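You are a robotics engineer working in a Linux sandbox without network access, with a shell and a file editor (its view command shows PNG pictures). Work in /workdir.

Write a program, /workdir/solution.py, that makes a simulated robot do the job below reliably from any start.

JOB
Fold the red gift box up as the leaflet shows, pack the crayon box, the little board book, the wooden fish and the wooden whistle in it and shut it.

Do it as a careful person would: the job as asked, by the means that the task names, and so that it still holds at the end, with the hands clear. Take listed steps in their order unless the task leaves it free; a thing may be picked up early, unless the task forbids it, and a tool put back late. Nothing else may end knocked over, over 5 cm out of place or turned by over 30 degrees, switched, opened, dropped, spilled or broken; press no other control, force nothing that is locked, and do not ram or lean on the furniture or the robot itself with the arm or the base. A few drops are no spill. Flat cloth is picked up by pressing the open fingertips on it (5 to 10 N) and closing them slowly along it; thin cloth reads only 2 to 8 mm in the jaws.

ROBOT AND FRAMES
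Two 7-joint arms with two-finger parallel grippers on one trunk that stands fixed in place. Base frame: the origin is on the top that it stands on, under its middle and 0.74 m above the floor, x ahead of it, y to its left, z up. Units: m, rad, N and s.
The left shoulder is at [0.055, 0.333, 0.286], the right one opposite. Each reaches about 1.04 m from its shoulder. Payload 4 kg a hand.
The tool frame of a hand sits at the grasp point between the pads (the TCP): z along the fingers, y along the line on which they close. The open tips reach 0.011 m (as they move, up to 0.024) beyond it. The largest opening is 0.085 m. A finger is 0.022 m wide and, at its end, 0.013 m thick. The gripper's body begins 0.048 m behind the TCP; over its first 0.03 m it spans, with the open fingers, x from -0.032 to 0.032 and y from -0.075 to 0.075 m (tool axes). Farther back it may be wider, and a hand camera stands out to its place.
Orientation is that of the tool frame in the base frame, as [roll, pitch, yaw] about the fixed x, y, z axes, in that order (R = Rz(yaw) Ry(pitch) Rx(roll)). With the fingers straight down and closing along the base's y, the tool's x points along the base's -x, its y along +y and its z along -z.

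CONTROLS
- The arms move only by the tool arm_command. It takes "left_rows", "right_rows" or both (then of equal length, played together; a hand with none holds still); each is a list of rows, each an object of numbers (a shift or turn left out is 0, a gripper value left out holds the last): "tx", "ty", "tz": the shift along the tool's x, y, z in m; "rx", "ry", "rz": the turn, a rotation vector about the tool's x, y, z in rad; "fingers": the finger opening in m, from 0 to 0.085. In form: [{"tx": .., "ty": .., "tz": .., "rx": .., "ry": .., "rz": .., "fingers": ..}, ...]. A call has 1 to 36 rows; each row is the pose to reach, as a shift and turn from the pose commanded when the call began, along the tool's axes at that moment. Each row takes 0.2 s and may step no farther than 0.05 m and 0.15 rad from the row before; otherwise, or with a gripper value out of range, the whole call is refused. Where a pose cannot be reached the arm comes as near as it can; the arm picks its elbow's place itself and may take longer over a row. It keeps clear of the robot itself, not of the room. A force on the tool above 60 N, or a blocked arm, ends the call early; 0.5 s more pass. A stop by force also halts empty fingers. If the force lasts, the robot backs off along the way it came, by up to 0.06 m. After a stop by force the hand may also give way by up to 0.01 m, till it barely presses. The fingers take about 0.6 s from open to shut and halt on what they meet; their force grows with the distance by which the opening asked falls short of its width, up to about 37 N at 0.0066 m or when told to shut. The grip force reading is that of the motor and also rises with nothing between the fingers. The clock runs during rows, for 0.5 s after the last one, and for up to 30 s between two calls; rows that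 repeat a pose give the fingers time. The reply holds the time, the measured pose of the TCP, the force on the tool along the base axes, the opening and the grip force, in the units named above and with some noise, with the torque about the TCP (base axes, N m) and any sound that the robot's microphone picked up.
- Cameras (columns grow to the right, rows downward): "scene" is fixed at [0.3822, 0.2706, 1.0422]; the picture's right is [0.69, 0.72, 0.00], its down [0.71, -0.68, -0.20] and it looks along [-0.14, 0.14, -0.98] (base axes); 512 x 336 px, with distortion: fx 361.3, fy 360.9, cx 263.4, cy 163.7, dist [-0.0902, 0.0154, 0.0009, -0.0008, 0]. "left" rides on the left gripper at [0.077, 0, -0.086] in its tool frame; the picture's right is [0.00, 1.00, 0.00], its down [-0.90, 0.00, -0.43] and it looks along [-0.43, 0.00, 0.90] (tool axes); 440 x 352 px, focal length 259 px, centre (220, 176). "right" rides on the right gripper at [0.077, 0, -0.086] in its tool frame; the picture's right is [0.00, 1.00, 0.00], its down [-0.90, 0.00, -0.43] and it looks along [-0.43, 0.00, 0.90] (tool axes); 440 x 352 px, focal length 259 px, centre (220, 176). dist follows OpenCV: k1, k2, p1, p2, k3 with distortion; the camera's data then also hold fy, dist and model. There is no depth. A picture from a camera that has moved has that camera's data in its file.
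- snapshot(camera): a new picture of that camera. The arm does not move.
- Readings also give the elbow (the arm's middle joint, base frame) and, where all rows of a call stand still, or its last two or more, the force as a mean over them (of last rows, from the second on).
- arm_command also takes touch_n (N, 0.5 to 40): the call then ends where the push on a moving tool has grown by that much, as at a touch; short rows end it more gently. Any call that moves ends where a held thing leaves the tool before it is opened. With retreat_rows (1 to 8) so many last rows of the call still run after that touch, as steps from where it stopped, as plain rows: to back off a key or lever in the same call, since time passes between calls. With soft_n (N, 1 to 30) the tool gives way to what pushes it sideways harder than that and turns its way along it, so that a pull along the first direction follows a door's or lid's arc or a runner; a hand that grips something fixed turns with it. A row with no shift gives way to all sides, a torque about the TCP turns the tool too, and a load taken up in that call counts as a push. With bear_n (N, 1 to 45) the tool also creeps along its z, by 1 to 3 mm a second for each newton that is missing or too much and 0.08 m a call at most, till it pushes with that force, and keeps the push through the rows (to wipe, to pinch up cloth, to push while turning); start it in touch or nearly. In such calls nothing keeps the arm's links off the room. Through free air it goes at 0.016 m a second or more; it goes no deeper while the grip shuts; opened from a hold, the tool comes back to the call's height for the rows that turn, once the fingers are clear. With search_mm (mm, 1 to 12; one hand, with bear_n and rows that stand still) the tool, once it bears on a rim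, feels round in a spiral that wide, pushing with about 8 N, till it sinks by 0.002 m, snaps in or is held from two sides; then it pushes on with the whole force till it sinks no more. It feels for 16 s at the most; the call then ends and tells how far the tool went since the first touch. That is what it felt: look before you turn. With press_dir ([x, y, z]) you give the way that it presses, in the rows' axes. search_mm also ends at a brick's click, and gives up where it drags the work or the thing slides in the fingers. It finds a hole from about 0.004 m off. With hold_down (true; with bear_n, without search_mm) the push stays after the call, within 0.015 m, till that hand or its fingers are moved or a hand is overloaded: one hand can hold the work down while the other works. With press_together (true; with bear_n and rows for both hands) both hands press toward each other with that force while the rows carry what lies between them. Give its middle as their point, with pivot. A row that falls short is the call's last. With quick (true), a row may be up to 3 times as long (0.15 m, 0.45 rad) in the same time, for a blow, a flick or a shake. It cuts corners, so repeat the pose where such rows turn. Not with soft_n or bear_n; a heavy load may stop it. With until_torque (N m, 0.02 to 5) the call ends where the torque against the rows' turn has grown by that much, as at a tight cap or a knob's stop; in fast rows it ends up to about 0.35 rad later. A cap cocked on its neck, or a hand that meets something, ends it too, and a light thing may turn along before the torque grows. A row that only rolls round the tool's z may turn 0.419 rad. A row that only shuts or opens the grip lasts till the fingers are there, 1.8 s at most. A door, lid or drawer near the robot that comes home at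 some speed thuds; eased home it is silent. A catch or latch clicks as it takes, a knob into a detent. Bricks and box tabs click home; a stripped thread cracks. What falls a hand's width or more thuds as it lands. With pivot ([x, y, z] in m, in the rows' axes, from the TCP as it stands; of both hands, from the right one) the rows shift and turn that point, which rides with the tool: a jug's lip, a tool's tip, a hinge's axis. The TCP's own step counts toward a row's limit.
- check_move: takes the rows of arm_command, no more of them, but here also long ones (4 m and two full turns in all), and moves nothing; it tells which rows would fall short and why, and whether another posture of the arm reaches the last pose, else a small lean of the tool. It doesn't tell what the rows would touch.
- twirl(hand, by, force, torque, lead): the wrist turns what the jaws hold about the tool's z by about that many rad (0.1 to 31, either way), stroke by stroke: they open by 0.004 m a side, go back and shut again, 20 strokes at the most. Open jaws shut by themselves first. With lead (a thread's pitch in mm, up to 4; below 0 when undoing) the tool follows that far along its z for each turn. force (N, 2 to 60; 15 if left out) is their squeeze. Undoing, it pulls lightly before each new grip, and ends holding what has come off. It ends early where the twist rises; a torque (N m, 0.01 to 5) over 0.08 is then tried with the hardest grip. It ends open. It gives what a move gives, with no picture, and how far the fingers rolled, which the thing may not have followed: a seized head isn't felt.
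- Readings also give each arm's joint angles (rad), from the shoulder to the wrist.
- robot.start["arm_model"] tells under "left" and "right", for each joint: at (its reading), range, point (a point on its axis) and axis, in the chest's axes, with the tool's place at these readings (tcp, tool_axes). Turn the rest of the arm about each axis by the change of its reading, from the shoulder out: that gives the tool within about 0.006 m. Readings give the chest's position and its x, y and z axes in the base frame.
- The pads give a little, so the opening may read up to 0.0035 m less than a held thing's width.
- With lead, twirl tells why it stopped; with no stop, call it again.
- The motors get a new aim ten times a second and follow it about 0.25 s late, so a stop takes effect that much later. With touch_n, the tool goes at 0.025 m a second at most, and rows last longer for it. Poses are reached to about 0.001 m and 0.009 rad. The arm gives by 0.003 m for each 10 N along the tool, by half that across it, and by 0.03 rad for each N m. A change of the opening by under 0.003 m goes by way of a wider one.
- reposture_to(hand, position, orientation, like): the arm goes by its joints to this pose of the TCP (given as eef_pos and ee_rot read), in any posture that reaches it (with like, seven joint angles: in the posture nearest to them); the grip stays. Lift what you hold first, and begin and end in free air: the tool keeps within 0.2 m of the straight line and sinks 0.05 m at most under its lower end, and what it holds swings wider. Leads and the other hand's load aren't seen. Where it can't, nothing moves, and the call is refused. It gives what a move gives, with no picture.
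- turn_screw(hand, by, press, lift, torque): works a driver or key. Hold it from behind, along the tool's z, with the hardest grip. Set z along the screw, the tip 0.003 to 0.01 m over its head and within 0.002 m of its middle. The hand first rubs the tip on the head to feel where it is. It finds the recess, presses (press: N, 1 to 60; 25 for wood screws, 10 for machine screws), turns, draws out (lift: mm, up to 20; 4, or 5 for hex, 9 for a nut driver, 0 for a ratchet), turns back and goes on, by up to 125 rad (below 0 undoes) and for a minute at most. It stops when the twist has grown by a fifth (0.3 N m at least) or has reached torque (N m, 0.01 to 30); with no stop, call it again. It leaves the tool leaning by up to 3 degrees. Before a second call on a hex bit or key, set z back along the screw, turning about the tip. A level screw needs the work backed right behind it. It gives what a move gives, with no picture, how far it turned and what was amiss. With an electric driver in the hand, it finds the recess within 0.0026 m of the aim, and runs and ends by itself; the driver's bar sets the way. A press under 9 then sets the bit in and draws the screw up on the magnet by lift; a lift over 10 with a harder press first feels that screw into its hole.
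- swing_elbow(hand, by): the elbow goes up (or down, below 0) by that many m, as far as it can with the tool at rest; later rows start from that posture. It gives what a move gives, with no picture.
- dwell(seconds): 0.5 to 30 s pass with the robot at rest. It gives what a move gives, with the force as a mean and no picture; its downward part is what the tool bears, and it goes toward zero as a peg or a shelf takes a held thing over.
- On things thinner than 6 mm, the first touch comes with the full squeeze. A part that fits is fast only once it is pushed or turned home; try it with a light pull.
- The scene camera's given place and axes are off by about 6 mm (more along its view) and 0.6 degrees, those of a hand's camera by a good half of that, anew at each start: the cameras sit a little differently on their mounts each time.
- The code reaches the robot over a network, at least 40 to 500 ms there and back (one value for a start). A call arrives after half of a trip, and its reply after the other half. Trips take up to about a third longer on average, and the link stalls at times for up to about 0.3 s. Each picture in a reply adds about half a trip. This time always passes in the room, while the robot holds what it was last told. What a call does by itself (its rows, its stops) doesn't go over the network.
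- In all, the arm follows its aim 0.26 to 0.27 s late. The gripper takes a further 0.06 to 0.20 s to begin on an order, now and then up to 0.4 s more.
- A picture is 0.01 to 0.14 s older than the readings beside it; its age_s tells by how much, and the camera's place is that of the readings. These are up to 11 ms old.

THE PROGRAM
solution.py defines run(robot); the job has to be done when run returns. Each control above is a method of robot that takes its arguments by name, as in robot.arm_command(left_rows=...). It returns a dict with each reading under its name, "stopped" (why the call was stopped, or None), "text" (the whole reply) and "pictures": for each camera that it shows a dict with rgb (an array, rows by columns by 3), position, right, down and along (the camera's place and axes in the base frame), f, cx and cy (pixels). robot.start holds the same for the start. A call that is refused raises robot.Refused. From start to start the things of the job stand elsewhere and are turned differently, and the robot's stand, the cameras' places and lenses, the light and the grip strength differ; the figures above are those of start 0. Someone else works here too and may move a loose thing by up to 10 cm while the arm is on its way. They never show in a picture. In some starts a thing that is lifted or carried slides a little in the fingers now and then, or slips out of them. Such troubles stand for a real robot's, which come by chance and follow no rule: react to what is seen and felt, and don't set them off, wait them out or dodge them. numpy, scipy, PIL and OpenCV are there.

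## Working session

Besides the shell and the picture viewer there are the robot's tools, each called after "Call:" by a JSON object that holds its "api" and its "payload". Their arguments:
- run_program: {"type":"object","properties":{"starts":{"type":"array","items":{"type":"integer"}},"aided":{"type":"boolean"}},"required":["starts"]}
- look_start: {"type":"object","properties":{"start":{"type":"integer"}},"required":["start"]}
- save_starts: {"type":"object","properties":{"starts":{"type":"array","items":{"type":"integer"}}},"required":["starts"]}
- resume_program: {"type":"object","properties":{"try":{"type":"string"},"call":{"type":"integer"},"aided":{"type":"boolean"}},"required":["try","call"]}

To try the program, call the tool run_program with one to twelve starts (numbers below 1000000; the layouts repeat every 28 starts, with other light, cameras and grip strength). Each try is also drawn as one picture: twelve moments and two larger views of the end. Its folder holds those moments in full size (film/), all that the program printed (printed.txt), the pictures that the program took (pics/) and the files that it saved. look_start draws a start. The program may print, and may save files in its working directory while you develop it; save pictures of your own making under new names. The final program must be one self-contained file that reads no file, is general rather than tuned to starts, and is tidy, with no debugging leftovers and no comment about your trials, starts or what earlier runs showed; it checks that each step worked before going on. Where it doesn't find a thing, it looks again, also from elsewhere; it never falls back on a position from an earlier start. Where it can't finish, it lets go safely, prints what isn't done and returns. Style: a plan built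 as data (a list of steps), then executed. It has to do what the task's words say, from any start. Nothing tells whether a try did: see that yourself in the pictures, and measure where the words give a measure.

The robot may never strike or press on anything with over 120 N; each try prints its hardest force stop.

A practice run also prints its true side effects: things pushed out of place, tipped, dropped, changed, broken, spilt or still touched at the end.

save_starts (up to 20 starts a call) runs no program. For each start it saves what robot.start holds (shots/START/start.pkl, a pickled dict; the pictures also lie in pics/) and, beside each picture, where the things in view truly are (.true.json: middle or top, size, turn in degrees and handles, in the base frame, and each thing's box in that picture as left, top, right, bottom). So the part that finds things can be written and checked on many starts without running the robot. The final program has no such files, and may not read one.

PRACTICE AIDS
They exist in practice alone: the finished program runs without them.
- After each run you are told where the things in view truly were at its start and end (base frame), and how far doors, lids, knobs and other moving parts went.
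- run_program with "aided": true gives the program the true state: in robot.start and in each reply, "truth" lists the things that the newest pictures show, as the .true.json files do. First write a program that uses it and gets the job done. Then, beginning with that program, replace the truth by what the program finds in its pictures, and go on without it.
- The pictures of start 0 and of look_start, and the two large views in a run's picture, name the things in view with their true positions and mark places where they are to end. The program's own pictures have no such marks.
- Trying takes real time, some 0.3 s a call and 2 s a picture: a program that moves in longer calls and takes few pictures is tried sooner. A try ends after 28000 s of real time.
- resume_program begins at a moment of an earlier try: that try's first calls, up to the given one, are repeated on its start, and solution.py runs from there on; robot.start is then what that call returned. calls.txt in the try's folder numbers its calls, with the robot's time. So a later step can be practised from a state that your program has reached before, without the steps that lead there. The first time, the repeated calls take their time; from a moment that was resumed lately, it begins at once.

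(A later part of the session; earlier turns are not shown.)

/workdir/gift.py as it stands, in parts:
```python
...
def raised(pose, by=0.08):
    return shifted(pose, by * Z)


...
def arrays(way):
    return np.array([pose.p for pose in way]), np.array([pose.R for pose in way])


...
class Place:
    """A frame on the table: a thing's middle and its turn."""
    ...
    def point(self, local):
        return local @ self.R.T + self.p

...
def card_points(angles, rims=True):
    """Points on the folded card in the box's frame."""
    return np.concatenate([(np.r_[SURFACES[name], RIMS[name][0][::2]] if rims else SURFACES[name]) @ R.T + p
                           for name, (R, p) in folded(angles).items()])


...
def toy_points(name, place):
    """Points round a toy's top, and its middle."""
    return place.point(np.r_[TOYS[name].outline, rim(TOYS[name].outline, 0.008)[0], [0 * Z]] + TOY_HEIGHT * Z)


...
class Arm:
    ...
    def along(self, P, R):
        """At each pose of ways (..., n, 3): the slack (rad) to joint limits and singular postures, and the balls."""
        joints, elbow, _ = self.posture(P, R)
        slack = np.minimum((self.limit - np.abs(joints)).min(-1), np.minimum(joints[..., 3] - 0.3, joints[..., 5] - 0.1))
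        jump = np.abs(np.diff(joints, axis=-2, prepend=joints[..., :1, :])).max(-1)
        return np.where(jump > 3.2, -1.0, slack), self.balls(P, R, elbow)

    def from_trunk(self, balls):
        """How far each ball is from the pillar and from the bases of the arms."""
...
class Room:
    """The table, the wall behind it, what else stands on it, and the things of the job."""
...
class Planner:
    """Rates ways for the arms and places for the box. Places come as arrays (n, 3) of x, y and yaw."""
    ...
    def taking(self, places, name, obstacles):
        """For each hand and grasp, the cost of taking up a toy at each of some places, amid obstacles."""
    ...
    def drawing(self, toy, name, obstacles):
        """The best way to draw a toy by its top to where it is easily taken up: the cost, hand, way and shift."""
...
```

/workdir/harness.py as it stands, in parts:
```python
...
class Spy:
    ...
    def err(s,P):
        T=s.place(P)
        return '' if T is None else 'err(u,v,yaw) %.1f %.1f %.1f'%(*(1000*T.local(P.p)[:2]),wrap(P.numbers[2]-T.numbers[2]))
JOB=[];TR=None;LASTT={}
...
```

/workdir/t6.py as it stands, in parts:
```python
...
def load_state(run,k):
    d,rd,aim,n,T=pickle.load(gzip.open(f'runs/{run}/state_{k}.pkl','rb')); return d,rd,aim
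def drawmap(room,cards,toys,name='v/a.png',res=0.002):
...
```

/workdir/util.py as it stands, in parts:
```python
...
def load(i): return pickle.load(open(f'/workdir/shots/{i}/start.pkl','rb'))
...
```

Call:
{"api": "run_program", "payload": {"starts": [58,60,64,69,74,78,62,72], "aided": true}}

```text
start 58: the program ran to its end; ended at 1883 s after 649 calls; force stops 0; side effects: none; picture: runs/064_start58/film.png
truly, at the start (base frame, m): red gift box middle [0.289, 0.162, 0.002], turned 51.0 degrees; crayon box middle [0.345, 0.546, 0.009], turned 172.0 degrees; red gift box inside top [0.286, 0.164, 0.003], turned 51.0 degrees; little board book middle [0.13, 0.55, 0.009], turned -39.0 degrees; wooden fish middle [0.308, 0.428, 0.009], turned 75.0 degrees; wooden whistle middle [0.008, 0.68, 0.009], turned 150.0 degrees; red gift box front wall middle [0.357, 0.106, 0.002], turned to 0.0 degrees (shut 90.0, open 0.0); red gift box right front ear middle [0.433, 0.2, 0.002], turned to -0.0 degrees (shut 90.0, open 0.0); red gift box left front ear middle [0.28, 0.013, 0.002], turned to -0.0 degrees (shut 90.0, open 0.0); red gift box right outer wall middle [0.37, 0.261, 0.002], turned to -0.0 degrees (shut 90.0, open 0.0); red gift box right wall top middle [0.39, 0.286, 0.002], turned to 0.0 degrees (shut 90.0, open 0.0); red gift box right inner wall middle [0.411, 0.311, 0.002], turned to 0.0 degrees (shut 90.0, open 0.0); red gift box left outer wall middle [0.208, 0.062, 0.002], turned to -0.0 degrees (shut 90.0, open 0.0); red gift box left wall top middle [0.187, 0.037, 0.002], turned to 0.0 degrees (shut 90.0, open 0.0); red gift box back wall middle [0.22, 0.218, 0.002], turned to -0.0 degrees (shut 90.0, open 0.0); red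 gift box right back ear middle [0.298, 0.311, 0.002], turned to 0.0 degrees (shut 90.0, open 0.0)
truly, at the end (base frame, m): red gift box left wall top middle [0.278, 0.003, 0.061], turned to 80.9 degrees (shut 90.0, open 0.0); red gift box right wall top middle [0.263, -0.186, 0.061], turned to 81.7 degrees (shut 90.0, open 0.0); red gift box left lid wing middle [0.277, -0.006, 0.036], turned to 93.0 degrees (shut 90.0, open 0.0); red gift box left inner wall middle [0.277, 0.0, 0.033], turned to 98.3 degrees (shut 90.0, open 0.0); red gift box left outer wall middle [0.278, 0.007, 0.031], turned to 89.6 degrees (shut 90.0, open 0.0); red gift box right lid wing middle [0.263, -0.176, 0.037], turned to 95.8 degrees (shut 90.0, open 0.0); red gift box lid middle [0.27, -0.091, 0.058], turned to 91.0 degrees (shut 90.0, open 0.0); red gift box right inner wall middle [0.263, -0.183, 0.033], turned to 97.5 degrees (shut 90.0, open 0.0); red gift box right outer wall middle [0.262, -0.19, 0.031], turned to 89.6 degrees (shut 90.0, open 0.0); red gift box back wall middle [0.328, -0.096, 0.031], turned to 91.3 degrees (shut 90.0, open 0.0); red gift box front wall middle [0.211, -0.087, 0.031], turned to 89.1 degrees (shut 90.0, open 0.0); pillar middle [0.175, -0.465, 0.083], turned 90.0 degrees; small candle middle [0.235, -0.455, 0.036], turned 90.0 degrees; small candle middle [0.235, -0.505, 0.036], turned 90.0 degrees; spindle middle [0.177, -0.532, 0.094], turned 90.0 degrees; small candle middle [0.235, -0.555, 0.036], turned 90.0 degrees
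truly, parts that move: red gift box front wall turns from 90 (shut) to 0 (open) degrees: 0 at the start, 0 to 143.9 on the way, 89.1 at the end; red gift box right front ear turns from 90 (shut) to 0 (open) degrees: -0 at the start, -21.3 to 152.6 on the way, 89.5 at the end; red gift box left front ear turns from 90 (shut) to 0 (open) degrees: -0 at the start, -21.3 to 153.3 on the way, 89.5 at the end; red gift box right outer wall turns from 90 (shut) to 0 (open) degrees: -0 at the start, -0 to 90.4 on the way, 89.6 at the end; red gift box right wall top turns from 90 (shut) to 0 (open) degrees: 0 at the start, 0 to 92 on the way, 81.7 at the end; red gift box right inner wall turns from 90 (shut) to 0 (open) degrees: 0 at the start, 0 to 108.6 on the way, 97.5 at the end; red gift box left outer wall turns from 90 (shut) to 0 (open) degrees: -0 at the start, -1.4 to 90.4 on the way, 89.6 at the end; red gift box left wall top turns from 90 (shut) to 0 (open) degrees: 0 at the start, -0.5 to 91 on the way, 80.9 at the end
Could not pack the board book: there was nothing under the fingertips

start 60: the program ran to its end; ended at 1698 s after 592 calls; force stops 0; side effects: none; picture: runs/064_start60/film.png
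truly, at the start (base frame, m): red gift box middle [0.275, 0.271, 0.002], turned 87.0 degrees; crayon box middle [0.042, 0.556, 0.009], turned 80.0 degrees; red gift box inside top [0.271, 0.271, 0.003], turned 87.0 degrees; little board book middle [0.276, 0.573, 0.009], turned -128.0 degrees; wooden fish middle [0.079, 0.684, 0.009], turned 48.0 degrees; wooden whistle middle [0.267, 0.673, 0.009], turned 90.0 degrees; red gift box left front ear middle [0.355, 0.145, 0.002], turned to -0.0 degrees (shut 90.0, open 0.0); red gift box left inner wall middle [0.264, 0.078, 0.002], turned to 0.0 degrees (shut 90.0, open 0.0); red gift box left wall top middle [0.266, 0.11, 0.002], turned to 0.0 degrees (shut 90.0, open 0.0); red gift box left outer wall middle [0.268, 0.143, 0.002], turned to -0.0 degrees (shut 90.0, open 0.0); red gift box right front ear middle [0.369, 0.387, 0.002], turned to -0.0 degrees (shut 90.0, open 0.0); red gift box right inner wall middle [0.286, 0.464, 0.002], turned to 0.0 degrees (shut 90.0, open 0.0); red gift box front wall middle [0.363, 0.266, 0.002], turned to 0.0 degrees (shut 90.0, open 0.0); red gift box left back ear middle [0.181, 0.155, 0.002], turned to 0.0 degrees (shut 90.0, open 0.0); red gift box right wall top middle [0.284, 0.431, 0.002], turned to 0.0 degrees (shut 90.0, open 0.0); red gift box right outer wall middle [0.282, 0.398, 0.002], turned to -0.0 degrees (shut 90.0, open 0.0)
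truly, at the end (base frame, m): red gift box right wall top middle [0.281, 0.005, 0.061], turned to 82.2 degrees (shut 90.0, open 0.0); red gift box left wall top middle [0.268, 0.195, 0.061], turned to 81.9 degrees (shut 90.0, open 0.0); red gift box right lid wing middle [0.28, 0.014, 0.036], turned to 91.0 degrees (shut 90.0, open 0.0); red gift box left lid wing middle [0.269, 0.187, 0.036], turned to 91.0 degrees (shut 90.0, open 0.0); red gift box right inner wall middle [0.281, 0.009, 0.032], turned to 97.0 degrees (shut 90.0, open 0.0); red gift box right outer wall middle [0.281, 0.002, 0.031], turned to 89.6 degrees (shut 90.0, open 0.0); red gift box left inner wall middle [0.269, 0.191, 0.032], turned to 97.4 degrees (shut 90.0, open 0.0); red gift box left outer wall middle [0.268, 0.198, 0.031], turned to 89.6 degrees (shut 90.0, open 0.0); red gift box lid middle [0.275, 0.1, 0.058], turned to 91.0 degrees (shut 90.0, open 0.0); red gift box back wall middle [0.333, 0.104, 0.031], turned to 91.3 degrees (shut 90.0, open 0.0); red gift box front wall middle [0.215, 0.096, 0.031], turned to 89.1 degrees (shut 90.0, open 0.0); pillar middle [0.175, -0.365, 0.083], turned 90.0 degrees; small candle middle [0.235, -0.355, 0.036], turned 90.0 degrees
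truly, parts that move: red gift box left front ear turns from 90 (shut) to 0 (open) degrees: -0 at the start, -19.9 to 149.6 on the way, 89.5 at the end; red gift box left inner wall turns from 90 (shut) to 0 (open) degrees: 0 at the start, 0 to 107.4 on the way, 97.4 at the end; red gift box left wall top turns from 90 (shut) to 0 (open) degrees: 0 at the start, 0 to 92.9 on the way, 81.9 at the end; red gift box left outer wall turns from 90 (shut) to 0 (open) degrees: -0 at the start, -0 to 90.4 on the way, 89.6 at the end; red gift box right front ear turns from 90 (shut) to 0 (open) degrees: -0 at the start, -19.9 to 153.5 on the way, 89.5 at the end; red gift box right inner wall turns from 90 (shut) to 0 (open) degrees: 0 at the start, 0 to 106 on the way, 97 at the end; red gift box front wall turns from 90 (shut) to 0 (open) degrees: 0 at the start, 0 to 143.4 on the way, 89.1 at the end; red gift box left back ear turns from 90 (shut) to 0 (open) degrees: 0 at the start, -30.9 to 149.9 on the way, 89.5 at the end

start 64: the program ran to its end; ended at 1933 s after 607 calls; force stops 0; side effects: none; picture: runs/064_start64/film.png
truly, at the start (base frame, m): red gift box middle [0.25, 0.284, 0.002], turned 116.0 degrees; crayon box middle [0.247, 0.596, 0.009], turned 143.0 degrees; red gift box inside top [0.247, 0.282, 0.003], turned 116.0 degrees; little board book middle [0.01, 0.637, 0.009], turned -54.0 degrees; wooden fish middle [0.219, 0.757, 0.009], turned -160.0 degrees; wooden whistle middle [-0.002, 0.745, 0.009], turned -36.0 degrees; red gift box left inner wall middle [0.335, 0.11, 0.002], turned to 0.0 degrees (shut 90.0, open 0.0); red gift box left wall top middle [0.321, 0.139, 0.002], turned to 0.0 degrees (shut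 90.0, open 0.0); red gift box left outer wall middle [0.307, 0.169, 0.002], turned to -0.0 degrees (shut 90.0, open 0.0); red gift box left back ear middle [0.225, 0.137, 0.002], turned to 0.0 degrees (shut 90.0, open 0.0); red gift box left front ear middle [0.382, 0.214, 0.002], turned to -0.0 degrees (shut 90.0, open 0.0); red gift box right front ear middle [0.275, 0.431, 0.002], turned to -0.0 degrees (shut 90.0, open 0.0); red gift box left lid wing middle [0.14, 0.108, 0.002], turned to 0.0 degrees (shut 90.0, open 0.0); red gift box front wall middle [0.329, 0.323, 0.002], turned to 0.0 degrees (shut 90.0, open 0.0); red gift box right inner wall middle [0.165, 0.457, 0.002], turned to 0.0 degrees (shut 90.0, open 0.0); red gift box back wall middle [0.171, 0.245, 0.002], turned to -0.0 degrees (shut 90.0, open 0.0)
truly, at the end (base frame, m): red gift box right wall top middle [0.273, -0.02, 0.061], turned to 81.1 degrees (shut 90.0, open 0.0); red gift box left wall top middle [0.267, 0.17, 0.061], turned to 82.1 degrees (shut 90.0, open 0.0); red gift box right lid wing middle [0.273, -0.011, 0.036], turned to 91.9 degrees (shut 90.0, open 0.0); red gift box left lid wing middle [0.267, 0.161, 0.036], turned to 93.0 degrees (shut 90.0, open 0.0); red gift box right inner wall middle [0.273, -0.017, 0.033], turned to 98.1 degrees (shut 90.0, open 0.0); red gift box right outer wall middle [0.273, -0.024, 0.031], turned to 89.6 degrees (shut 90.0, open 0.0); red gift box left inner wall middle [0.267, 0.166, 0.032], turned to 97.2 degrees (shut 90.0, open 0.0); red gift box left outer wall middle [0.267, 0.173, 0.031], turned to 89.6 degrees (shut 90.0, open 0.0); red gift box lid middle [0.27, 0.075, 0.058], turned to 91.0 degrees (shut 90.0, open 0.0);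 red gift box back wall middle [0.328, 0.077, 0.031], turned to 91.3 degrees (shut 90.0, open 0.0); red gift box front wall middle [0.21, 0.073, 0.031], turned to 89.1 degrees (shut 90.0, open 0.0); pillar middle [0.175, -0.365, 0.083], turned 90.0 degrees; small candle middle [0.235, -0.355, 0.036], turned 90.0 degrees; small candle middle [0.235, -0.405, 0.036], turned 90.0 degrees; spindle middle [0.176, -0.432, 0.094], turned 90.0 degrees
truly, parts that move: red gift box left inner wall turns from 90 (shut) to 0 (open) degrees: 0 at the start, 0 to 108.7 on the way, 97.2 at the end; red gift box left wall top turns from 90 (shut) to 0 (open) degrees: 0 at the start, 0 to 92.3 on the way, 82.1 at the end; red gift box left outer wall turns from 90 (shut) to 0 (open) degrees: -0 at the start, -0 to 90.4 on the way, 89.6 at the end; red gift box left back ear turns from 90 (shut) to 0 (open) degrees: 0 at the start, -34.9 to 150.9 on the way, 89.5 at the end; red gift box left front ear turns from 90 (shut) to 0 (open) degrees: -0 at the start, -27.5 to 149.8 on the way, 89.5 at the end; red gift box right front ear turns from 90 (shut) to 0 (open) degrees: -0 at the start, -27.5 to 151.2 on the way, 89.5 at the end; red gift box left lid wing turns from 90 (shut) to 0 (open) degrees: 0 at the start, 0 to 156.6 on the way, 93 at the end; red gift box front wall turns from 90 (shut) to 0 (open) degrees: 0 at the start, 0 to 146.1 on the way, 89.1 at the end

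start 69: the program ran to its end; ended at 1958 s after 632 calls; force stops 0; side effects: none; picture: runs/064_start69/film.png
truly, at the start (base frame, m): red gift box middle [0.237, 0.236, 0.002], turned 72.0 degrees; crayon box middle [0.13, 0.669, 0.009], turned -96.0 degrees; red gift box inside top [0.233, 0.237, 0.003], turned 72.0 degrees; little board book middle [0.102, 0.556, 0.009], turned -73.0 degrees; wooden fish middle [-0.009, 0.455, 0.009], turned 64.0 degrees; wooden whistle middle [0.23, 0.569, 0.009], turned 92.0 degrees; red gift box left front ear middle [0.282, 0.093, 0.002], turned to -0.0 degrees (shut 90.0, open 0.0); red gift box left inner wall middle [0.176, 0.052, 0.002], turned to 0.0 degrees (shut 90.0, open 0.0); red gift box left wall top middle [0.186, 0.083, 0.002], turned to 0.0 degrees (shut 90.0, open 0.0); red gift box left outer wall middle [0.197, 0.114, 0.002], turned to -0.0 degrees (shut 90.0, open 0.0); red gift box front wall middle [0.321, 0.208, 0.002], turned to 0.0 degrees (shut 90.0, open 0.0); red gift box left back ear middle [0.116, 0.148, 0.002], turned to 0.0 degrees (shut 90.0, open 0.0); red gift box right front ear middle [0.358, 0.323, 0.002], turned to -0.0 degrees (shut 90.0, open 0.0); red gift box back wall middle [0.153, 0.264, 0.002], turned to -0.0 degrees (shut 90.0, open 0.0)
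truly, at the end (base frame, m): red gift box right wall top middle [0.203, -0.19, 0.061], turned to 82.5 degrees (shut 90.0, open 0.0); red gift box lid middle [0.242, -0.103, 0.058], turned to 91.0 degrees (shut 90.0, open 0.0); red gift box right lid wing middle [0.207, -0.182, 0.036], turned to 91.1 degrees (shut 90.0, open 0.0); red gift box right inner wall middle [0.205, -0.186, 0.032], turned to 96.8 degrees (shut 90.0, open 0.0); red gift box right outer wall middle [0.202, -0.193, 0.031], turned to 89.6 degrees (shut 90.0, open 0.0); red gift box back wall middle [0.295, -0.126, 0.031], turned to 91.3 degrees (shut 90.0, open 0.0); red gift box front wall middle [0.187, -0.078, 0.031], turned to 89.1 degrees (shut 90.0, open 0.0); red gift box left wall top middle [0.28, -0.016, 0.061], turned to 82.1 degrees (shut 90.0, open 0.0); spindle middle [0.127, -0.482, 0.094], turned 90.0 degrees; red gift box left inner wall middle [0.279, -0.019, 0.032], turned to 97.2 degrees (shut 90.0, open 0.0); red gift box left outer wall middle [0.282, -0.013, 0.031], turned to 89.6 degrees (shut 90.0, open 0.0); small candle middle [0.185, -0.505, 0.036], turned 90.0 degrees; small candle middle [0.185, -0.455, 0.036], turned 90.0 degrees; pillar middle [0.125, -0.545, 0.083], turned 90.0 degrees; cross bar middle [0.27, -0.525, 0.005], turned 87.0 degrees; pillar middle [0.125, -0.415, 0.083], turned 90.0 degrees
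truly, parts that move: red gift box left front ear turns from 90 (shut) to 0 (open) degrees: -0 at the start, -20.8 to 154.3 on the way, 89.5 at the end; red gift box left inner wall turns from 90 (shut) to 0 (open) degrees: 0 at the start, 0 to 107 on the way, 97.2 at the end; red gift box left wall top turns from 90 (shut) to 0 (open) degrees: 0 at the start, -0.5 to 91.5 on the way, 82.1 at the end; red gift box left outer wall turns from 90 (shut) to 0 (open) degrees: -0 at the start, -1.3 to 90.4 on the way, 89.6 at the end; red gift box front wall turns from 90 (shut) to 0 (open) degrees: 0 at the start, 0 to 143.7 on the way, 89.1 at the end; red gift box left back ear turns from 90 (shut) to 0 (open) degrees: 0 at the start, -27.8 to 147.7 on the way, 89.5 at the end; red gift box right front ear turns from 90 (shut) to 0 (open) degrees: -0 at the start, -20.8 to 150.7 on the way, 89.5 at the end; red gift box back wall turns from 90 (shut) to 0 (open) degrees: -0 at the start, -0 to 147.8 on the way, 91.3 at the end

start 74: the program ran to its end; ended at 2238 s after 711 calls; force stops 0; side effects: none; picture: runs/064_start74/film.png
truly, at the start (base frame, m): red gift box middle [0.238, -0.1, 0.002], turned 74.0 degrees; crayon box middle [0.268, 0.257, 0.009], turned 114.0 degrees; little board book middle [0.047, 0.125, 0.009], turned -1.0 degrees; wooden fish middle [0.129, 0.229, 0.009], turned 32.0 degrees; wooden whistle middle [0.165, 0.448, 0.009], turned 35.0 degrees; red gift box right front ear middle [0.355, -0.008, 0.002], turned to -0.0 degrees (shut 90.0, open 0.0); red gift box right outer wall middle [0.274, 0.023, 0.002], turned to -0.0 degrees (shut 90.0, open 0.0); red gift box right wall top middle [0.283, 0.054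, 0.002], turned to 0.0 degrees (shut 90.0, open 0.0); red gift box right inner wall middle [0.292, 0.085, 0.002], turned to 0.0 degrees (shut 90.0, open 0.0); red gift box front wall middle [0.322, -0.125, 0.002], turned to 0.0 degrees (shut 90.0, open 0.0); red gift box right back ear middle [0.188, 0.041, 0.002], turned to 0.0 degrees (shut 90.0, open 0.0); red gift box back wall middle [0.152, -0.075, 0.002], turned to -0.0 degrees (shut 90.0, open 0.0); red gift box left front ear middle [0.287, -0.241, 0.002], turned to -0.0 degrees (shut 90.0, open 0.0); red gift box right lid wing middle [0.099, 0.054, 0.002], turned to 0.0 degrees (shut 90.0, open 0.0); red gift box left outer wall middle [0.201, -0.223, 0.002], turned to -0.0 degrees (shut 90.0, open 0.0); red gift box lid middle [0.069, -0.051, 0.002], turned to -0.0 degrees (shut 90.0, open 0.0)
truly, at the end (base frame, m): red gift box right wall top middle [0.259, -0.161, 0.061], turned to 80.8 degrees (shut 90.0, open 0.0); red gift box left wall top middle [0.26, 0.029, 0.061], turned to 82.4 degrees (shut 90.0, open 0.0); red gift box right lid wing middle [0.259, -0.151, 0.036], turned to 93.6 degrees (shut 90.0, open 0.0); red gift box right inner wall middle [0.259, -0.157, 0.033], turned to 98.5 degrees (shut 90.0, open 0.0); red gift box right outer wall middle [0.259, -0.164, 0.031], turned to 89.6 degrees (shut 90.0, open 0.0); red gift box lid middle [0.26, -0.066, 0.058], turned to 91.0 degrees (shut 90.0, open 0.0); red gift box left lid wing middle [0.26, 0.021, 0.036], turned to 91.7 degrees (shut 90.0, open 0.0); red gift box left inner wall middle [0.26, 0.026, 0.032], turned to 96.9 degrees (shut 90.0, open 0.0); red gift box left outer wall middle [0.26, 0.033, 0.031], turned to 89.6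 degrees (shut 90.0, open 0.0); red gift box back wall middle [0.318, -0.066, 0.031], turned to 91.3 degrees (shut 90.0, open 0.0); red gift box front wall middle [0.2, -0.065, 0.031], turned to 89.0 degrees (shut 90.0, open 0.0)
truly, parts that move: red gift box right front ear turns from 90 (shut) to 0 (open) degrees: -0 at the start, -11.2 to 152.4 on the way, 89.5 at the end; red gift box right outer wall turns from 90 (shut) to 0 (open) degrees: -0 at the start, -2 to 90.4 on the way, 89.6 at the end; red gift box right wall top turns from 90 (shut) to 0 (open) degrees: 0 at the start, -0.7 to 92.5 on the way, 80.8 at the end; red gift box right inner wall turns from 90 (shut) to 0 (open) degrees: 0 at the start, 0 to 104.2 on the way, 98.5 at the end; red gift box front wall turns from 90 (shut) to 0 (open) degrees: 0 at the start, 0 to 141.6 on the way, 89 at the end; red gift box right back ear turns from 90 (shut) to 0 (open) degrees: 0 at the start, -24.8 to 147.3 on the way, 89.5 at the end; red gift box back wall turns from 90 (shut) to 0 (open) degrees: -0 at the start, -0 to 146.4 on the way, 91.3 at the end; red gift box left front ear turns from 90 (shut) to 0 (open) degrees: -0 at the start, -11.2 to 150.5 on the way, 89.5 at the end
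Could not pack the crayon box: the crayon box is not between the fingers

start 78: the program ran to its end; ended at 1289 s after 430 calls; force stops 0; side effects: none; picture: runs/064_start78/film.png
truly, at the start (base frame, m): red gift box middle [0.183, -0.099, 0.002], turned 59.0 degrees; crayon box middle [0.279, 0.279, 0.009], turned -106.0 degrees; red gift box inside top [0.179, -0.097, 0.003], turned 59.0 degrees; little board book middle [0.151, 0.196, 0.009], turned 5.0 degrees; wooden fish middle [0.031, 0.213, 0.009], turned -70.0 degrees; wooden whistle middle [0.197, 0.326, 0.009], turned -78.0 degrees; red gift box right inner wall middle [0.281, 0.068, 0.002], turned to 0.0 degrees (shut 90.0, open 0.0); red gift box right wall top middle [0.265, 0.04, 0.002], turned to 0.0 degrees (shut 90.0, open 0.0); red gift box right front ear middle [0.319, -0.039, 0.002], turned to -0.0 degrees (shut 90.0, open 0.0); red gift box right outer wall middle [0.248, 0.011, 0.002], turned to -0.0 degrees (shut 90.0, open 0.0); red gift box right back ear middle [0.169, 0.05, 0.002], turned to 0.0 degrees (shut 90.0, open 0.0); red gift box front wall middle [0.259, -0.144, 0.002], turned to 0.0 degrees (shut 90.0, open 0.0); red gift box right lid wing middle [0.086, 0.085, 0.002], turned to 0.0 degrees (shut 90.0, open 0.0); red gift box back wall middle [0.106, -0.054, 0.002], turned to -0.0 degrees (shut 90.0, open 0.0); red gift box lid middle [0.032, -0.01, 0.002], turned to -0.0 degrees (shut 90.0, open 0.0); red gift box left front ear middle [0.196, -0.247, 0.002], turned to -0.0 degrees (shut 90.0, open 0.0)
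truly, at the end (base frame, m): red gift box middle [0.234, -0.039, 0.002], turned 175.0 degrees; crayon box middle [0.283, -0.047, 0.012], turned -94.0 degrees; red gift box inside top [0.234, -0.043, 0.003], turned 175.0 degrees; little board book middle [0.115, 0.288, 0.009], turned 7.0 degrees; wooden fish middle [0.031, 0.213, 0.009], turned -70.0 degrees; wooden whistle middle [0.197, 0.326, 0.009], turned -78.0 degrees; red gift box tuck flap middle [0.228, -0.106, 0.201], turned to 0.7 degrees (shut 90.0, open 0.0); red gift box left lid wing middle [0.337, -0.112, 0.119], turned to 0.3 degrees (shut 90.0, open 0.0); red gift box lid middle [0.228, -0.103, 0.118], turned to 0.4 degrees (shut 90.0, open 0.0); red gift box left wall top middle [0.329, -0.048, 0.061], turned to 81.6 degrees (shut 90.0, open 0.0); red gift box right lid wing middle [0.12, -0.093, 0.119], turned to 1.3 degrees (shut 90.0, open 0.0); red gift box left outer wall middle [0.332, -0.048, 0.031], turned to 89.6 degrees (shut 90.0, open 0.0); red gift box left inner wall middle [0.325, -0.047, 0.033], turned to 97.7 degrees (shut 90.0, open 0.0); red gift box back wall middle [0.229, -0.099, 0.031], turned to 87.5 degrees (shut 90.0, open 0.0); red gift box right wall top middle [0.139, -0.031, 0.061], turned to 81.4 degrees (shut 90.0, open 0.0); red gift box front wall middle [0.239, 0.02, 0.031], turned to 89.6 degrees (shut 90.0, open 0.0)
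truly, parts that move: red gift box right inner wall turns from 90 (shut) to 0 (open) degrees: 0 at the start, 0 to 106.3 on the way, 97.9 at the end; red gift box right wall top turns from 90 (shut) to 0 (open) degrees: 0 at the start, -0.7 to 92.7 on the way, 81.4 at the end; red gift box right front ear turns from 90 (shut) to 0 (open) degrees: -0 at the start, -14.6 to 149.2 on the way, 89.5 at the end; red gift box right outer wall turns from 90 (shut) to 0 (open) degrees: -0 at the start, -1 to 90.4 on the way, 89.6 at the end; red gift box right back ear turns from 90 (shut) to 0 (open) degrees: 0 at the start, -27.8 to 148.8 on the way, 89.5 at the end; red gift box front wall turns from 90 (shut) to 0 (open) degrees: 0 at the start, 0 to 141.8 on the way, 89.6 at the end; red gift box right lid wing turns from 90 (shut) to 0 (open) degrees: 0 at the start, 0 to 1.5 on the way, 1.3 at the end; red gift box back wall turns from 90 (shut) to 0 (open) degrees: -0 at the start, -0 to 147.9 on the way, 87.5 at the end
Could not pack the board book: the board book is not between the fingers
Could not pack the board book: there was nothing under the fingertips
Could not pack the board book: there was nothing under the fingertips
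Could not pack the board book: there was nothing under the fingertips
FAILED at 8 pack the board book

start 62: the program ran to its end; ended at 1526 s after 532 calls; force stops 0; side effects: none; picture: runs/064_start62/film.png
truly, at the start (base frame, m): red gift box middle [0.205, -0.218, 0.002], turned 78.0 degrees; crayon box middle [0.389, -0.652, 0.009], turned -117.0 degrees; red gift box inside top [0.201, -0.217, 0.003], turned 78.0 degrees; little board book middle [0.393, -0.259, 0.009], turned -123.0 degrees; wooden fish middle [0.509, -0.441, 0.009], turned -134.0 degrees; wooden whistle middle [0.378, -0.405, 0.009], turned -130.0 degrees; gift box leaflet middle [0.422, -0.011, 0.133], turned -51.0 degrees; red gift box left front ear middle [0.266, -0.354, 0.002], turned to -0.0 degrees (shut 90.0, open 0.0); red gift box right front ear middle [0.314, -0.117, 0.002], turned to -0.0 degrees (shut 90.0, open 0.0); red gift box right inner wall middle [0.243, -0.029, 0.002], turned to 0.0 degrees (shut 90.0, open 0.0); red gift box right wall top middle [0.237, -0.06, 0.002], turned to 0.0 degrees (shut 90.0, open 0.0); red gift box right outer wall middle [0.23, -0.093, 0.002], turned to -0.0 degrees (shut 90.0, open 0.0); red gift box left inner wall middle [0.166, -0.407, 0.002], turned to 0.0 degrees (shut 90.0, open 0.0); red gift box left wall top middle [0.173, -0.376, 0.002], turned to 0.0 degrees (shut 90.0, open 0.0); red gift box left outer wall middle [0.179, -0.343, 0.002], turned to -0.0 degrees (shut 90.0, open 0.0); red gift box front wall middle [0.291, -0.236, 0.002], turned to 0.0 degrees (shut 90.0, open 0.0)
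truly, at the end (base frame, m): red gift box middle [0.474, -0.388, 0.002], turned 2.0 degrees; crayon box middle [0.417, -0.389, 0.012], turned -90.0 degrees; red gift box inside top [0.474, -0.384, 0.003], turned 2.0 degrees; little board book middle [0.483, -0.373, 0.012], turned -88.0 degrees; wooden fish middle [0.528, -0.365, 0.012], turned 94.0 degrees; wooden whistle middle [0.152, 0.199, 0.009], turned 0.0 degrees; red gift box tuck flap middle [0.471, -0.321, 0.201], turned to 0.7 degrees (shut 90.0, open 0.0); red gift box left lid wing middle [0.363, -0.328, 0.119], turned to 0.1 degrees (shut 90.0, open 0.0); red gift box lid middle [0.471, -0.324, 0.118], turned to 0.3 degrees (shut 90.0, open 0.0); red gift box left wall top middle [0.379, -0.392, 0.061], turned to 81.6 degrees (shut 90.0, open 0.0); red gift box right lid wing middle [0.58, -0.32, 0.119], turned to -0.8 degrees (shut 90.0, open 0.0); red gift box back wall middle [0.472, -0.328, 0.031], turned to 87.2 degrees (shut 90.0, open 0.0); red gift box left inner wall middle [0.383, -0.392, 0.033], turned to 97.6 degrees (shut 90.0, open 0.0); red gift box left outer wall middle [0.375, -0.392, 0.031], turned to 89.6 degrees (shut 90.0, open 0.0); gift box leaflet middle [0.422, -0.011, 0.133], turned -51.0 degrees; pillar middle [-0.311, 0.276, 0.083], turned -45.0 degrees
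truly, parts that move: red gift box left front ear turns from 90 (shut) to 0 (open) degrees: -0 at the start, -20.9 to 148.6 on the way, 89.5 at the end; red gift box right front ear turns from 90 (shut) to 0 (open) degrees: -0 at the start, -20.9 to 149.8 on the way, 89.5 at the end; red gift box right inner wall turns from 90 (shut) to 0 (open) degrees: 0 at the start, 0 to 108.2 on the way, 97.7 at the end; red gift box right wall top turns from 90 (shut) to 0 (open) degrees: 0 at the start, -0.6 to 93.3 on the way, 81.6 at the end; red gift box right outer wall turns from 90 (shut) to 0 (open) degrees: -0 at the start, -1.3 to 90.4 on the way, 89.6 at the end; red gift box left inner wall turns from 90 (shut) to 0 (open) degrees: 0 at the start, 0 to 109.5 on the way, 97.6 at the end; red gift box left wall top turns from 90 (shut) to 0 (open) degrees: 0 at the start, 0 to 94 on the way, 81.6 at the end; red gift box left outer wall turns from 90 (shut) to 0 (open) degrees: -0 at the start, -1.6 to 90.4 on the way, 89.6 at the end
Looking at the table: the right hand did not get to its place
Looking at the table: no free way for the left hand
Looking at the table: no free way for the left hand
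Looking at the table: no free way for the right hand
Looking at the table: no free way for the left hand
Looking at the table: no free way for the right hand
Looking at the table: no free way for the left hand
Looking at the table: no free way for the left hand
Could not pack the wooden whistle: no free way for the left hand
Could not pack the wooden whistle: no free way for the left hand
Standing back: the left hand did not get to its place
Could not pack the wooden whistle: no free way for the left hand
Standing back: the left hand did not get to its place
Could not pack the wooden whistle: no free way for the left hand
Standing back: the left hand did not get to its place
FAILED at 10 pack the wooden whistle

start 72: the program ran to its end; ended at 1851 s after 609 calls; force stops 0; side effects: none; picture: runs/064_start72/film.png
truly, at the start (base frame, m): red gift box middle [0.298, 0.322, 0.002], turned 113.0 degrees; crayon box middle [0.221, 0.705, 0.009], turned -153.0 degrees; red gift box inside top [0.294, 0.32, 0.003], turned 113.0 degrees; little board book middle [0.0, 0.78, 0.009], turned -54.0 degrees; wooden fish middle [0.028, 0.685, 0.009], turned 39.0 degrees; wooden whistle middle [0.348, 0.665, 0.009], turned 66.0 degrees; red gift box left inner wall middle [0.372, 0.143, 0.002], turned to 0.0 degrees (shut 90.0, open 0.0); red gift box left wall top middle [0.359, 0.173, 0.002], turned to 0.0 degrees (shut 90.0, open 0.0); red gift box left outer wall middle [0.347, 0.204, 0.002], turned to -0.0 degrees (shut 90.0, open 0.0); red gift box left back ear middle [0.264, 0.177, 0.002], turned to 0.0 degrees (shut 90.0, open 0.0); red gift box left front ear middle [0.425, 0.243, 0.002], turned to -0.0 degrees (shut 90.0, open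 0.0); red gift box left lid wing middle [0.176, 0.154, 0.002], turned to 0.0 degrees (shut 90.0, open 0.0); red gift box right inner wall middle [0.224, 0.5, 0.002], turned to 0.0 degrees (shut 90.0, open 0.0); red gift box back wall middle [0.216, 0.288, 0.002], turned to -0.0 degrees (shut 90.0, open 0.0); red gift box front wall middle [0.379, 0.356, 0.002], turned to 0.0 degrees (shut 90.0, open 0.0); red gift box lid middle [0.136, 0.255, 0.002], turned to -0.0 degrees (shut 90.0, open 0.0)
truly, at the end (base frame, m): red gift box middle [0.272, 0.109, 0.002], turned -80.0 degrees; crayon box middle [0.265, 0.16, 0.012], turned 11.0 degrees; little board book middle [0.301, 0.111, 0.012], turned 12.0 degrees; wooden fish middle [0.302, 0.057, 0.012], turned -177.0 degrees; wooden whistle middle [0.247, 0.079, 0.012], turned 99.0 degrees; red gift box left wall top middle [0.255, 0.203, 0.061], turned to 82.2 degrees (shut 90.0, open 0.0); red gift box lid middle [0.272, 0.109, 0.058], turned to 91.0 degrees (shut 90.0, open 0.0); red gift box left lid wing middle [0.257, 0.193, 0.036], turned to 93.2 degrees (shut 90.0, open 0.0); red gift box left inner wall middle [0.256, 0.199, 0.032], turned to 97.1 degrees (shut 90.0, open 0.0); red gift box left outer wall middle [0.255, 0.206, 0.031], turned to 89.6 degrees (shut 90.0, open 0.0); red gift box left front ear middle [0.222, 0.197, 0.03], turned to 89.5 degrees (shut 90.0, open 0.0); red gift box left back ear middle [0.287, 0.208, 0.029], turned to 89.5 degrees (shut 90.0, open 0.0); red gift box front wall middle [0.213, 0.099, 0.031], turned to 89.1 degrees (shut 90.0, open 0.0); red gift box tuck flap middle [0.216, 0.099, 0.03], turned to 88.6 degrees (shut 90.0, open 0.0); red gift box back wall middle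 [0.329, 0.119, 0.031], turned to 91.3 degrees (shut 90.0, open 0.0); red gift box right wall top middle [0.288, 0.015, 0.061], turned to 81.2 degrees (shut 90.0, open 0.0)
truly, parts that move: red gift box left inner wall turns from 90 (shut) to 0 (open) degrees: 0 at the start, 0 to 108.1 on the way, 97.1 at the end; red gift box left wall top turns from 90 (shut) to 0 (open) degrees: 0 at the start, 0 to 92.4 on the way, 82.2 at the end; red gift box left outer wall turns from 90 (shut) to 0 (open) degrees: -0 at the start, -0 to 90.4 on the way, 89.6 at the end; red gift box left back ear turns from 90 (shut) to 0 (open) degrees: 0 at the start, -27.8 to 148.7 on the way, 89.5 at the end; red gift box left front ear turns from 90 (shut) to 0 (open) degrees: -0 at the start, -24 to 154.2 on the way, 89.5 at the end; red gift box left lid wing turns from 90 (shut) to 0 (open) degrees: 0 at the start, 0 to 156.9 on the way, 93.2 at the end; red gift box right inner wall turns from 90 (shut) to 0 (open) degrees: 0 at the start, 0 to 108.8 on the way, 98 at the end; red gift box back wall turns from 90 (shut) to 0 (open) degrees: -0 at the start, -0 to 148 on the way, 91.3 at the end
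Could not pack the board book: the left hand was stopped: stopped in row 1 (left hand): the held thing left the tool; the commanded pose is now the measured one
```

```bash
cd /workdir; ./sm 8; L(){ sed -e 's/err(u,v,yaw)/e/' -e 's/  */ /g' runs/$1/log.txt | grep -v " fit q" | cut -c1-170; }; L 064_start78 | sed -n '/STEP 8/,$p'; sed -n '/^\[39[0-9]\]/,$p' runs/064_start78/trace.txt | cut -c1-90 | tail -32; L 064_start58 | sed -n '/STEP 8/,/END 8/p'
```

```text
== 064_start58 0@35 1@61 2@100 3@140 4@183 5@239 6@288 7@334 8@381 9@423 10@476 11@521 12@570 13@615 14@649 |  107 t 1883 cpu 343
   [342] PRINT Could not pack the board book: there was nothing under the fingertips
== 064_start60 0@34 1@59 2@99 3@140 4@178 5@232 6@283 7@335 8@359 9@397 10@422 11@467 12@512 13@557 14@592 |  101 t 1697 cpu 305
== 064_start62 0@34 1@70 2@220 3@265 4@303 5@363 6@409 7@443 8@467 9@513 10@532FAIL |  97 t 1526 cpu 225
   [104] SHORT right hand out of reach, approached as far as the arm can: row 3 (row 3: the arm would meet the other arm; short by 0.036 m and 0.07 rad)
   [105] SHORT right hand out of reach, approached as far as the arm can: row 1 (row 1: the arm would meet the other arm; short by 0.036 m and 0.07 rad)
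   [105] PRINT Looking at the table: the right hand did not get to its place
   [105] PRINT Looking at the table: no free way for the left hand
   [105] PRINT Looking at the table: no free way for the left hand
   [108] PRINT Looking at the table: no free way for the right hand
   [108] PRINT Looking at the table: no free way for the left hand
   [114] PRINT Looking at the table: no free way for the right hand
   [139] PRINT Looking at the table: no free way for the left hand
   [139] PRINT Looking at the table: no free way for the left hand
   [517] PRINT Could not pack the wooden whistle: no free way for the left hand
   [519] PRINT Could not pack the wooden whistle: no free way for the left hand
   [520] SHORT left hand out of reach, approached as far as the arm can: row 2 (row 2: the arm would meet the robot's body; short by 0.032 m and 0.052 rad)
   [521] SHORT left hand out of reach, approached as far as the arm can: row 1 (row 1: the arm would meet the robot's body; short by 0.037 m and 0.07 rad)
   [521] PRINT Standing back: the left hand did not get to its place
   [524] PRINT Could not pack the wooden whistle: no free way for the left hand
   [525] SHORT left hand out of reach, approached as far as the arm can: row 1 (row 1: the arm would meet the robot's body; short by 0.027 m and 0.052 rad)
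   [526] SHORT left hand out of reach, approached as far as the arm can: row 1 (row 1: the arm would meet the robot's body; short by 0.039 m and 0.07 rad)
   [526] PRINT Standing back: the left hand did not get to its place
   [529] PRINT Could not pack the wooden whistle: no free way for the left hand
   [530] SHORT left hand out of reach, approached as far as the arm can: row 1 (row 1: the arm would meet the robot's body; short by 0.029 m and 0.052 rad)
   [531] SHORT left hand out of reach, approached as far as the arm can: row 1 (row 1: the arm would meet the robot's body; short by 0.038 m and 0.07 rad)
   [531] PRINT Standing back: the left hand did not get to its place
== 064_start64 0@34 1@59 2@97 3@139 4@178 5@229 6@278 7@322 8@352 9@389 10@441 11@487 12@530 13@575 14@607 |  104 t 1933 cpu 321
== 064_start69 0@35 1@69 2@107 3@147 4@192 5@249 6@299 7@346 8@374 9@431 10@466 11@509 12@553 13@598 14@632 |  104 t 1958 cpu 311
== 064_start72 0@37 1@62 2@105 3@145 4@186 5@239 6@290 7@331 8@384 9@423 10@449 11@492 12@533 13@575 14@609 |  107 t 1850 cpu 333
== 064_start74 0@35 1@71 2@109 3@154 4@195 5@252 6@307 7@344 8@381 9@415 10@543 11@586 12@632 13@678 14@711 |  113 t 2237 cpu 298
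   [315] PRINT Could not pack the crayon box: the crayon box is not between the fingers
== 064_start78 0@39 1@96 2@134 3@179 4@222 5@277 6@328 7@368 8@430FAIL |  68 t 1288 cpu 172
   [391] PRINT Could not pack the board book: the board book is not between the fingers
   [402] SHORT right hand out of reach, approached as far as the arm can: row 2 (row 2: the arm would meet the robot's body; short by 0.007 m and 0.0 rad)
   [403] SHORT right hand out of reach, approached as far as the arm can: row 3 (row 3: the arm would meet the robot's body; short by 0.004 m and 0.0 rad)
   [403] PRINT Could not pack the board book: there was nothing under the fingertips
   [414] SHORT right hand out of reach, approached as far as the arm can: row 2 (row 2: the arm would meet the robot's body; short by 0.004 m and 0.0 rad)
   [415] SHORT right hand out of reach, approached as far as the arm can: row 4 (row 4: the arm would meet the robot's body; short by 0.006 m and 0.0 rad)
   [415] PRINT Could not pack the board book: there was nothing under the fingertips
   [425] SHORT right hand out of reach, approached as far as the arm can: row 2 (row 2: the arm would meet the robot's body; short by 0.004 m and 0.0 rad)
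   [426] SHORT right hand out of reach, approached as far as the arm can: row 2 (row 2: the arm would meet the robot's body; short by 0.005 m and 0.0 rad)
   [426] PRINT Could not pack the board book: there was nothing under the fingertips
[368] STEP 8 pack the board book
[370] spot_toy board book [0.1506 0.1973 6. ] err 0.3 -1.3 yaw 1 scores [0.68 0.8 ] 
[370] destination 0.00 left 5 -> [ 0.2382 -0.0397 174.93 ] 
[374] check_box q=0.98 d=[0.5 2. ] 0.5 e -1.2 -0.4 -0.1 
[377] nip left 0.0028 
[385] look [ 0.235 -0.038 174.71 ] e -0.5 -1.2 -0.3 | | T 
[385] bring_box [ 0.2346 -0.0379 174.7101] right cost 0.00 lying 0.00 (6s)
[388] spot_toy board book [0.1516 0.1963 6. ] err -0.6 -0.2 yaw 1 scores [0.67 0.74] 
[391] holds False 0.0000 
[391] PRINT Could not pack the board book: the board book is not between the fingers
[396] spot_toy board book none scores [0.37 0.43] 
[398] spot_toy board book [0.1139 0.2893 9. ] err 0.9 -1.5 yaw 2 scores [0.44 0.53] 
[398] drawing 1.06 right lean 52 by [ 0.046 -0.0386 0. ] 
[402] SHORT right hand out of reach, approached as far as the arm can: row 2 (row 2: the arm would meet the robot's body; short by 0.007 m and 0.0 rad)
[403] SHORT right hand out of reach, approached as far as the arm can: row 3 (row 3: the arm would meet the robot's body; short by 0.004 m and 0.0 rad)
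[403] PRINT Could not pack the board book: there was nothing under the fingertips
[410] spot_toy board book [0.1144 0.2897 6. ] err 0.4 -1.8 yaw -1 scores [0.55 0.62] 
[410] drawing 1.01 right lean 52 by [ 0.046 -0.0386 0. ] 
[414] SHORT right hand out of reach, approached as far as the arm can: row 2 (row 2: the arm would meet the robot's body; short by 0.004 m and 0.0 rad)
[415] SHORT right hand out of reach, approached as far as the arm can: row 4 (row 4: the arm would meet the robot's body; short by 0.006 m and 0.0 rad)
[415] PRINT Could not pack the board book: there was nothing under the fingertips
[421] spot_toy board book [0.1148 0.2904 6. ] err -0.1 -2.4 yaw -1 scores [0.55 0.62] 
[421] drawing 1.01 right lean 52 by [ 0.046 -0.0386 0. ] 
[425] SHORT right hand out of reach, approached as far as the arm can: row 2 (row 2: the arm would meet the robot's body; short by 0.004 m and 0.0 rad)
[426] SHORT right hand out of reach, approached as far as the arm can: row 2 (row 2: the arm would meet the robot's body; short by 0.005 m and 0.0 rad)
[426] PRINT Could not pack the board book: there was nothing under the fingertips
[430] END 8 False cpu 26 pics 68 t 1288
[390] r 101 -229 14 o77.9 F(0 0 0) Fo(-1 -1 -1)   -0.5 -1.2 -0.3
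[391] r 103 -228 5 o0.0 F(0 0 0) Fo(0 0 0)   -0.5 -1.2 -0.3
[392] r 103 -228 4 o20.2 F(0 0 0) Fo(0 -1 1)   -0.5 -1.2 -0.3
[393] r 78 -233 103 o20.2 F(0 0 0) Fo(0 0 0)   -0.5 -1.2 -0.3
[394] l -94 -462 316 o33.9 F(0 -1 1) Fo(0 -1 0)   -0.5 -1.2 -0.3
[395] r 63 -169 297 o20.2 F(1 -1 0) Fo(1 0 1)   -0.5 -1.2 -0.3
[397] r 25 -273 297 o20.2 F(0 0 -1) Fo(1 0 1)   -0.5 -1.2 -0.3
[399] r 95 -302 74 o0.0 F(1 0 0) Fo(0 0 -1)   -0.5 -1.2 -0.3
[400] r 96 -299 75 o0.0 F(0 0 -1) Fo(-1 0 0)   -0.5 -1.2 -0.3
[402] r 153 -315 54 o0.0 F(0 0 0) Fo(0 1 -1)   -0.5 -1.2 -0.3
[403] r 153 -316 44 o0.0 F(-1 0 0) Fo(0 0 0)   -0.5 -1.2 -0.3
[404] r 153 -315 45 o20.4 F(0 1 0) Fo(0 0 0)   -0.5 -1.2 -0.3
[405] r 77 -295 107 o20.4 F(0 1 0) Fo(1 0 1)   -0.5 -1.2 -0.3
[406] r -156 197 316 o20.4 F(-1 -1 0) Fo(0 1 1)   -0.5 -1.2 -0.3
[407] r -154 196 315 o20.4 F(0 0 -1) Fo(0 0 0)   -0.5 -1.2 -0.3
[408] r 96 -270 298 o20.4 F(0 0 0) Fo(-1 0 0)   -0.5 -1.2 -0.3
[411] r 97 -296 74 o0.0 F(0 0 1) Fo(0 0 0)   -0.5 -1.2 -0.3
[412] r 97 -297 74 o0.0 F(0 -1 0) Fo(0 -1 1)   -0.5 -1.2 -0.3
[414] r 152 -315 51 o0.0 F(0 0 0) Fo(0 0 0)   -0.5 -1.2 -0.3
[415] r 153 -316 39 o0.0 F(0 0 1) Fo(0 -1 0)   -0.5 -1.2 -0.3
[416] r 153 -316 39 o19.9 F(0 0 -1) Fo(0 0 0)   -0.5 -1.2 -0.3
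[417] r 77 -291 102 o19.9 F(0 0 0) Fo(0 0 0)   -0.5 -1.2 -0.3
[418] r -153 196 315 o19.9 F(1 0 0) Fo(0 -1 1)   -0.5 -1.2 -0.3
[419] r 97 -270 299 o19.9 F(0 0 0) Fo(0 0 0)   -0.5 -1.2 -0.3
[422] r 81 -281 73 o0.1 F(0 0 -1) Fo(0 -1 1)   -0.5 -1.2 -0.3
[423] r 95 -297 75 o0.1 F(0 0 0) Fo(0 0 -1)   -0.5 -1.2 -0.3
[425] r 152 -316 54 o0.1 F(0 0 0) Fo(0 -1 1)   -0.5 -1.2 -0.3
[426] r 153 -316 49 o0.1 F(0 1 0) Fo(0 0 0)   -0.5 -1.2 -0.3
[427] r 153 -316 49 o20.0 F(-1 0 0) Fo(0 0 0)   -0.5 -1.2 -0.3
[428] r 79 -292 109 o20.0 F(-1 0 0) Fo(-1 -1 0)   -0.5 -1.2 -0.3
[429] r -153 199 314 o20.0 F(0 0 0) Fo(1 0 -1)   -0.5 -1.2 -0.3
[430] r -153 195 317 o20.0 F(0 0 0) Fo(0 0 0)   -0.5 -1.2 -0.3
[334] STEP 8 pack the board book
[337] spot_toy board book [ 0.1315 0.5498 51. ] err -0.8 1.3 yaw -90 scores [0.75 0.84] 
[337] drawing 0.27 left lean 40 by [0.045 0.0779 0. ] 
[342] PRINT Could not pack the board book: there was nothing under the fingertips
[346] spot_toy board book none scores [0.2 0.23] 
[348] spot_toy board book [ 0.1473 0.4908 51. ] err 0.7 1.0 yaw -90 scores [0.7 0.81] 
[348] drawing 0.28 left lean 40 by [0.06 0.1039 0. ] 
[355] spot_toy board book [ 0.2064 0.5959 51. ] err -0.8 1.2 yaw 89 scores [0.76 0.84] 
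[355] bring_box [ 0.2986 -0.1206 157.6642] left cost 0.05 lying 0.00 
[357] spot_toy board book [ 0.2044 0.5939 51. ] err 2.0 0.9 yaw 89 scores [0.7 0.77] 
[360] holds True 0.0540 
[363] check_box q=0.95 d=[0.7 1. ] 0.3 e -1.1 1.2 -0.3 
[363] slot_shifts [[1.0, 0.0, 0.0], [-41.0, -14.0, 17.0]]
[364] holds True 0.0540 
[374] look [ 0.299 -0.119 157.717] e -1.1 0.0 -0.3 | | T 
[381] toy_in_box board book [ 0.0061 0.022 -88.7166] score 0.78 true [0.0048 0.0203 0.012 ] (9s)
[381] END 8 True cpu 24 pics 66 t 1110
```

```bash
cd /workdir && cat > t9.py <<'E'
from t6 import *
d,rd,aim=load_state('064_start78',7); s=load(22); arm={h:Arm(s,h) for h in HANDS}; room=Room(rd['posts']); room.__dict__.update(rd); pl=Planner(arm,room)
P=Place(0.2346,-0.0379,174.71); A=d['angles']; book=Place(0.1144,0.2897,6)
print(room.posts,room.sides)
obst=cKDTree(np.concatenate([P.point(card_points(A))]+[toy_points(*t) for t in d['toys'].items() if t[0]!='board book']))
c,hand,way,by=pl.drawing(book,'board book',obst); print(c,hand,by,way[1].p,way[1].R)
for p in (way[0],raised(way[1],.025),way[1]):
    sl,bl=arm[hand].along(*arrays([p])); print(sl, np.round(arm[hand].from_trunk(bl[0]),3))
print({k:round(v[0],2) for k,v in pl.taking(book.numbers[None],'board book',obst).items()})
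drawmap(room,[P.point(card_points(A)),bl[0]],[toy_points('board book',book)]+[toy_points(*t) for t in d['toys'].items() if t[0]!='board book'])
E
python t9.py; ls runs/064_start78/film
```

```text
[[ 0.01  0.    0.  ]
 [ 0.06  0.33  0.  ]
 [ 0.06 -0.33  0.  ]] [(array([-1.,  0.,  0.]), np.float64(0.32999999999999907)), (array([1., 0., 0.]), np.float64(0.3700000000000009)), (array([0., 1., 0.]), np.float64(0.40000000000000147))]
0.9961411593555471 right [ 0.046 -0.039  0.   ] [0.125 0.285 0.04 ] [[-0.562  0.407 -0.72 ]
 [ 0.25   0.914  0.321]
 [ 0.788 -0.    -0.616]]
[0.776] [0.068 0.089 0.098 0.113 0.122 0.136 0.144 0.109 0.14  0.178 0.217 0.253 0.096 0.158 0.161 0.173 0.278 0.273 0.274 0.25  0.221 0.195 0.173 0.161 0.171 0.201]
[0.765] [0.006 0.029 0.042 0.052 0.064 0.075 0.085 0.046 0.077 0.115 0.154 0.19  0.033 0.095 0.099 0.11  0.215 0.216 0.222 0.215 0.187 0.164 0.143 0.136 0.154 0.192]
[0.73] [0.006 0.029 0.042 0.052 0.064 0.075 0.085 0.046 0.077 0.115 0.154 0.19  0.033 0.095 0.099 0.11  0.215 0.216 0.222 0.219 0.191 0.168 0.145 0.136 0.153 0.191]
{('left', Grasp(name='board book', turn=0)): np.float64(206.28), ('right', Grasp(name='board book', turn=0)): np.float64(102.4), ('left', Grasp(name='board book', turn=90)): np.float64(216.0), ('right', Grasp(name='board book', turn=90)): np.float64(212.63), ('left', Grasp(name='board book', turn=180)): np.float64(216.0), ('right', Grasp(name='board book', turn=180)): np.float64(108.76), ('left', Grasp(name='board book', turn=270)): np.float64(206.37), ('right', Grasp(name='board book', turn=270)): np.float64(102.85)}
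00_0s.png
01_27s.png
02_98s.png
03_142s.png
04_209s.png
05_278s.png
06_404s.png
07_520s.png
08_752s.png
09_929s.png
10_1218s.png
11_1289s.png
```

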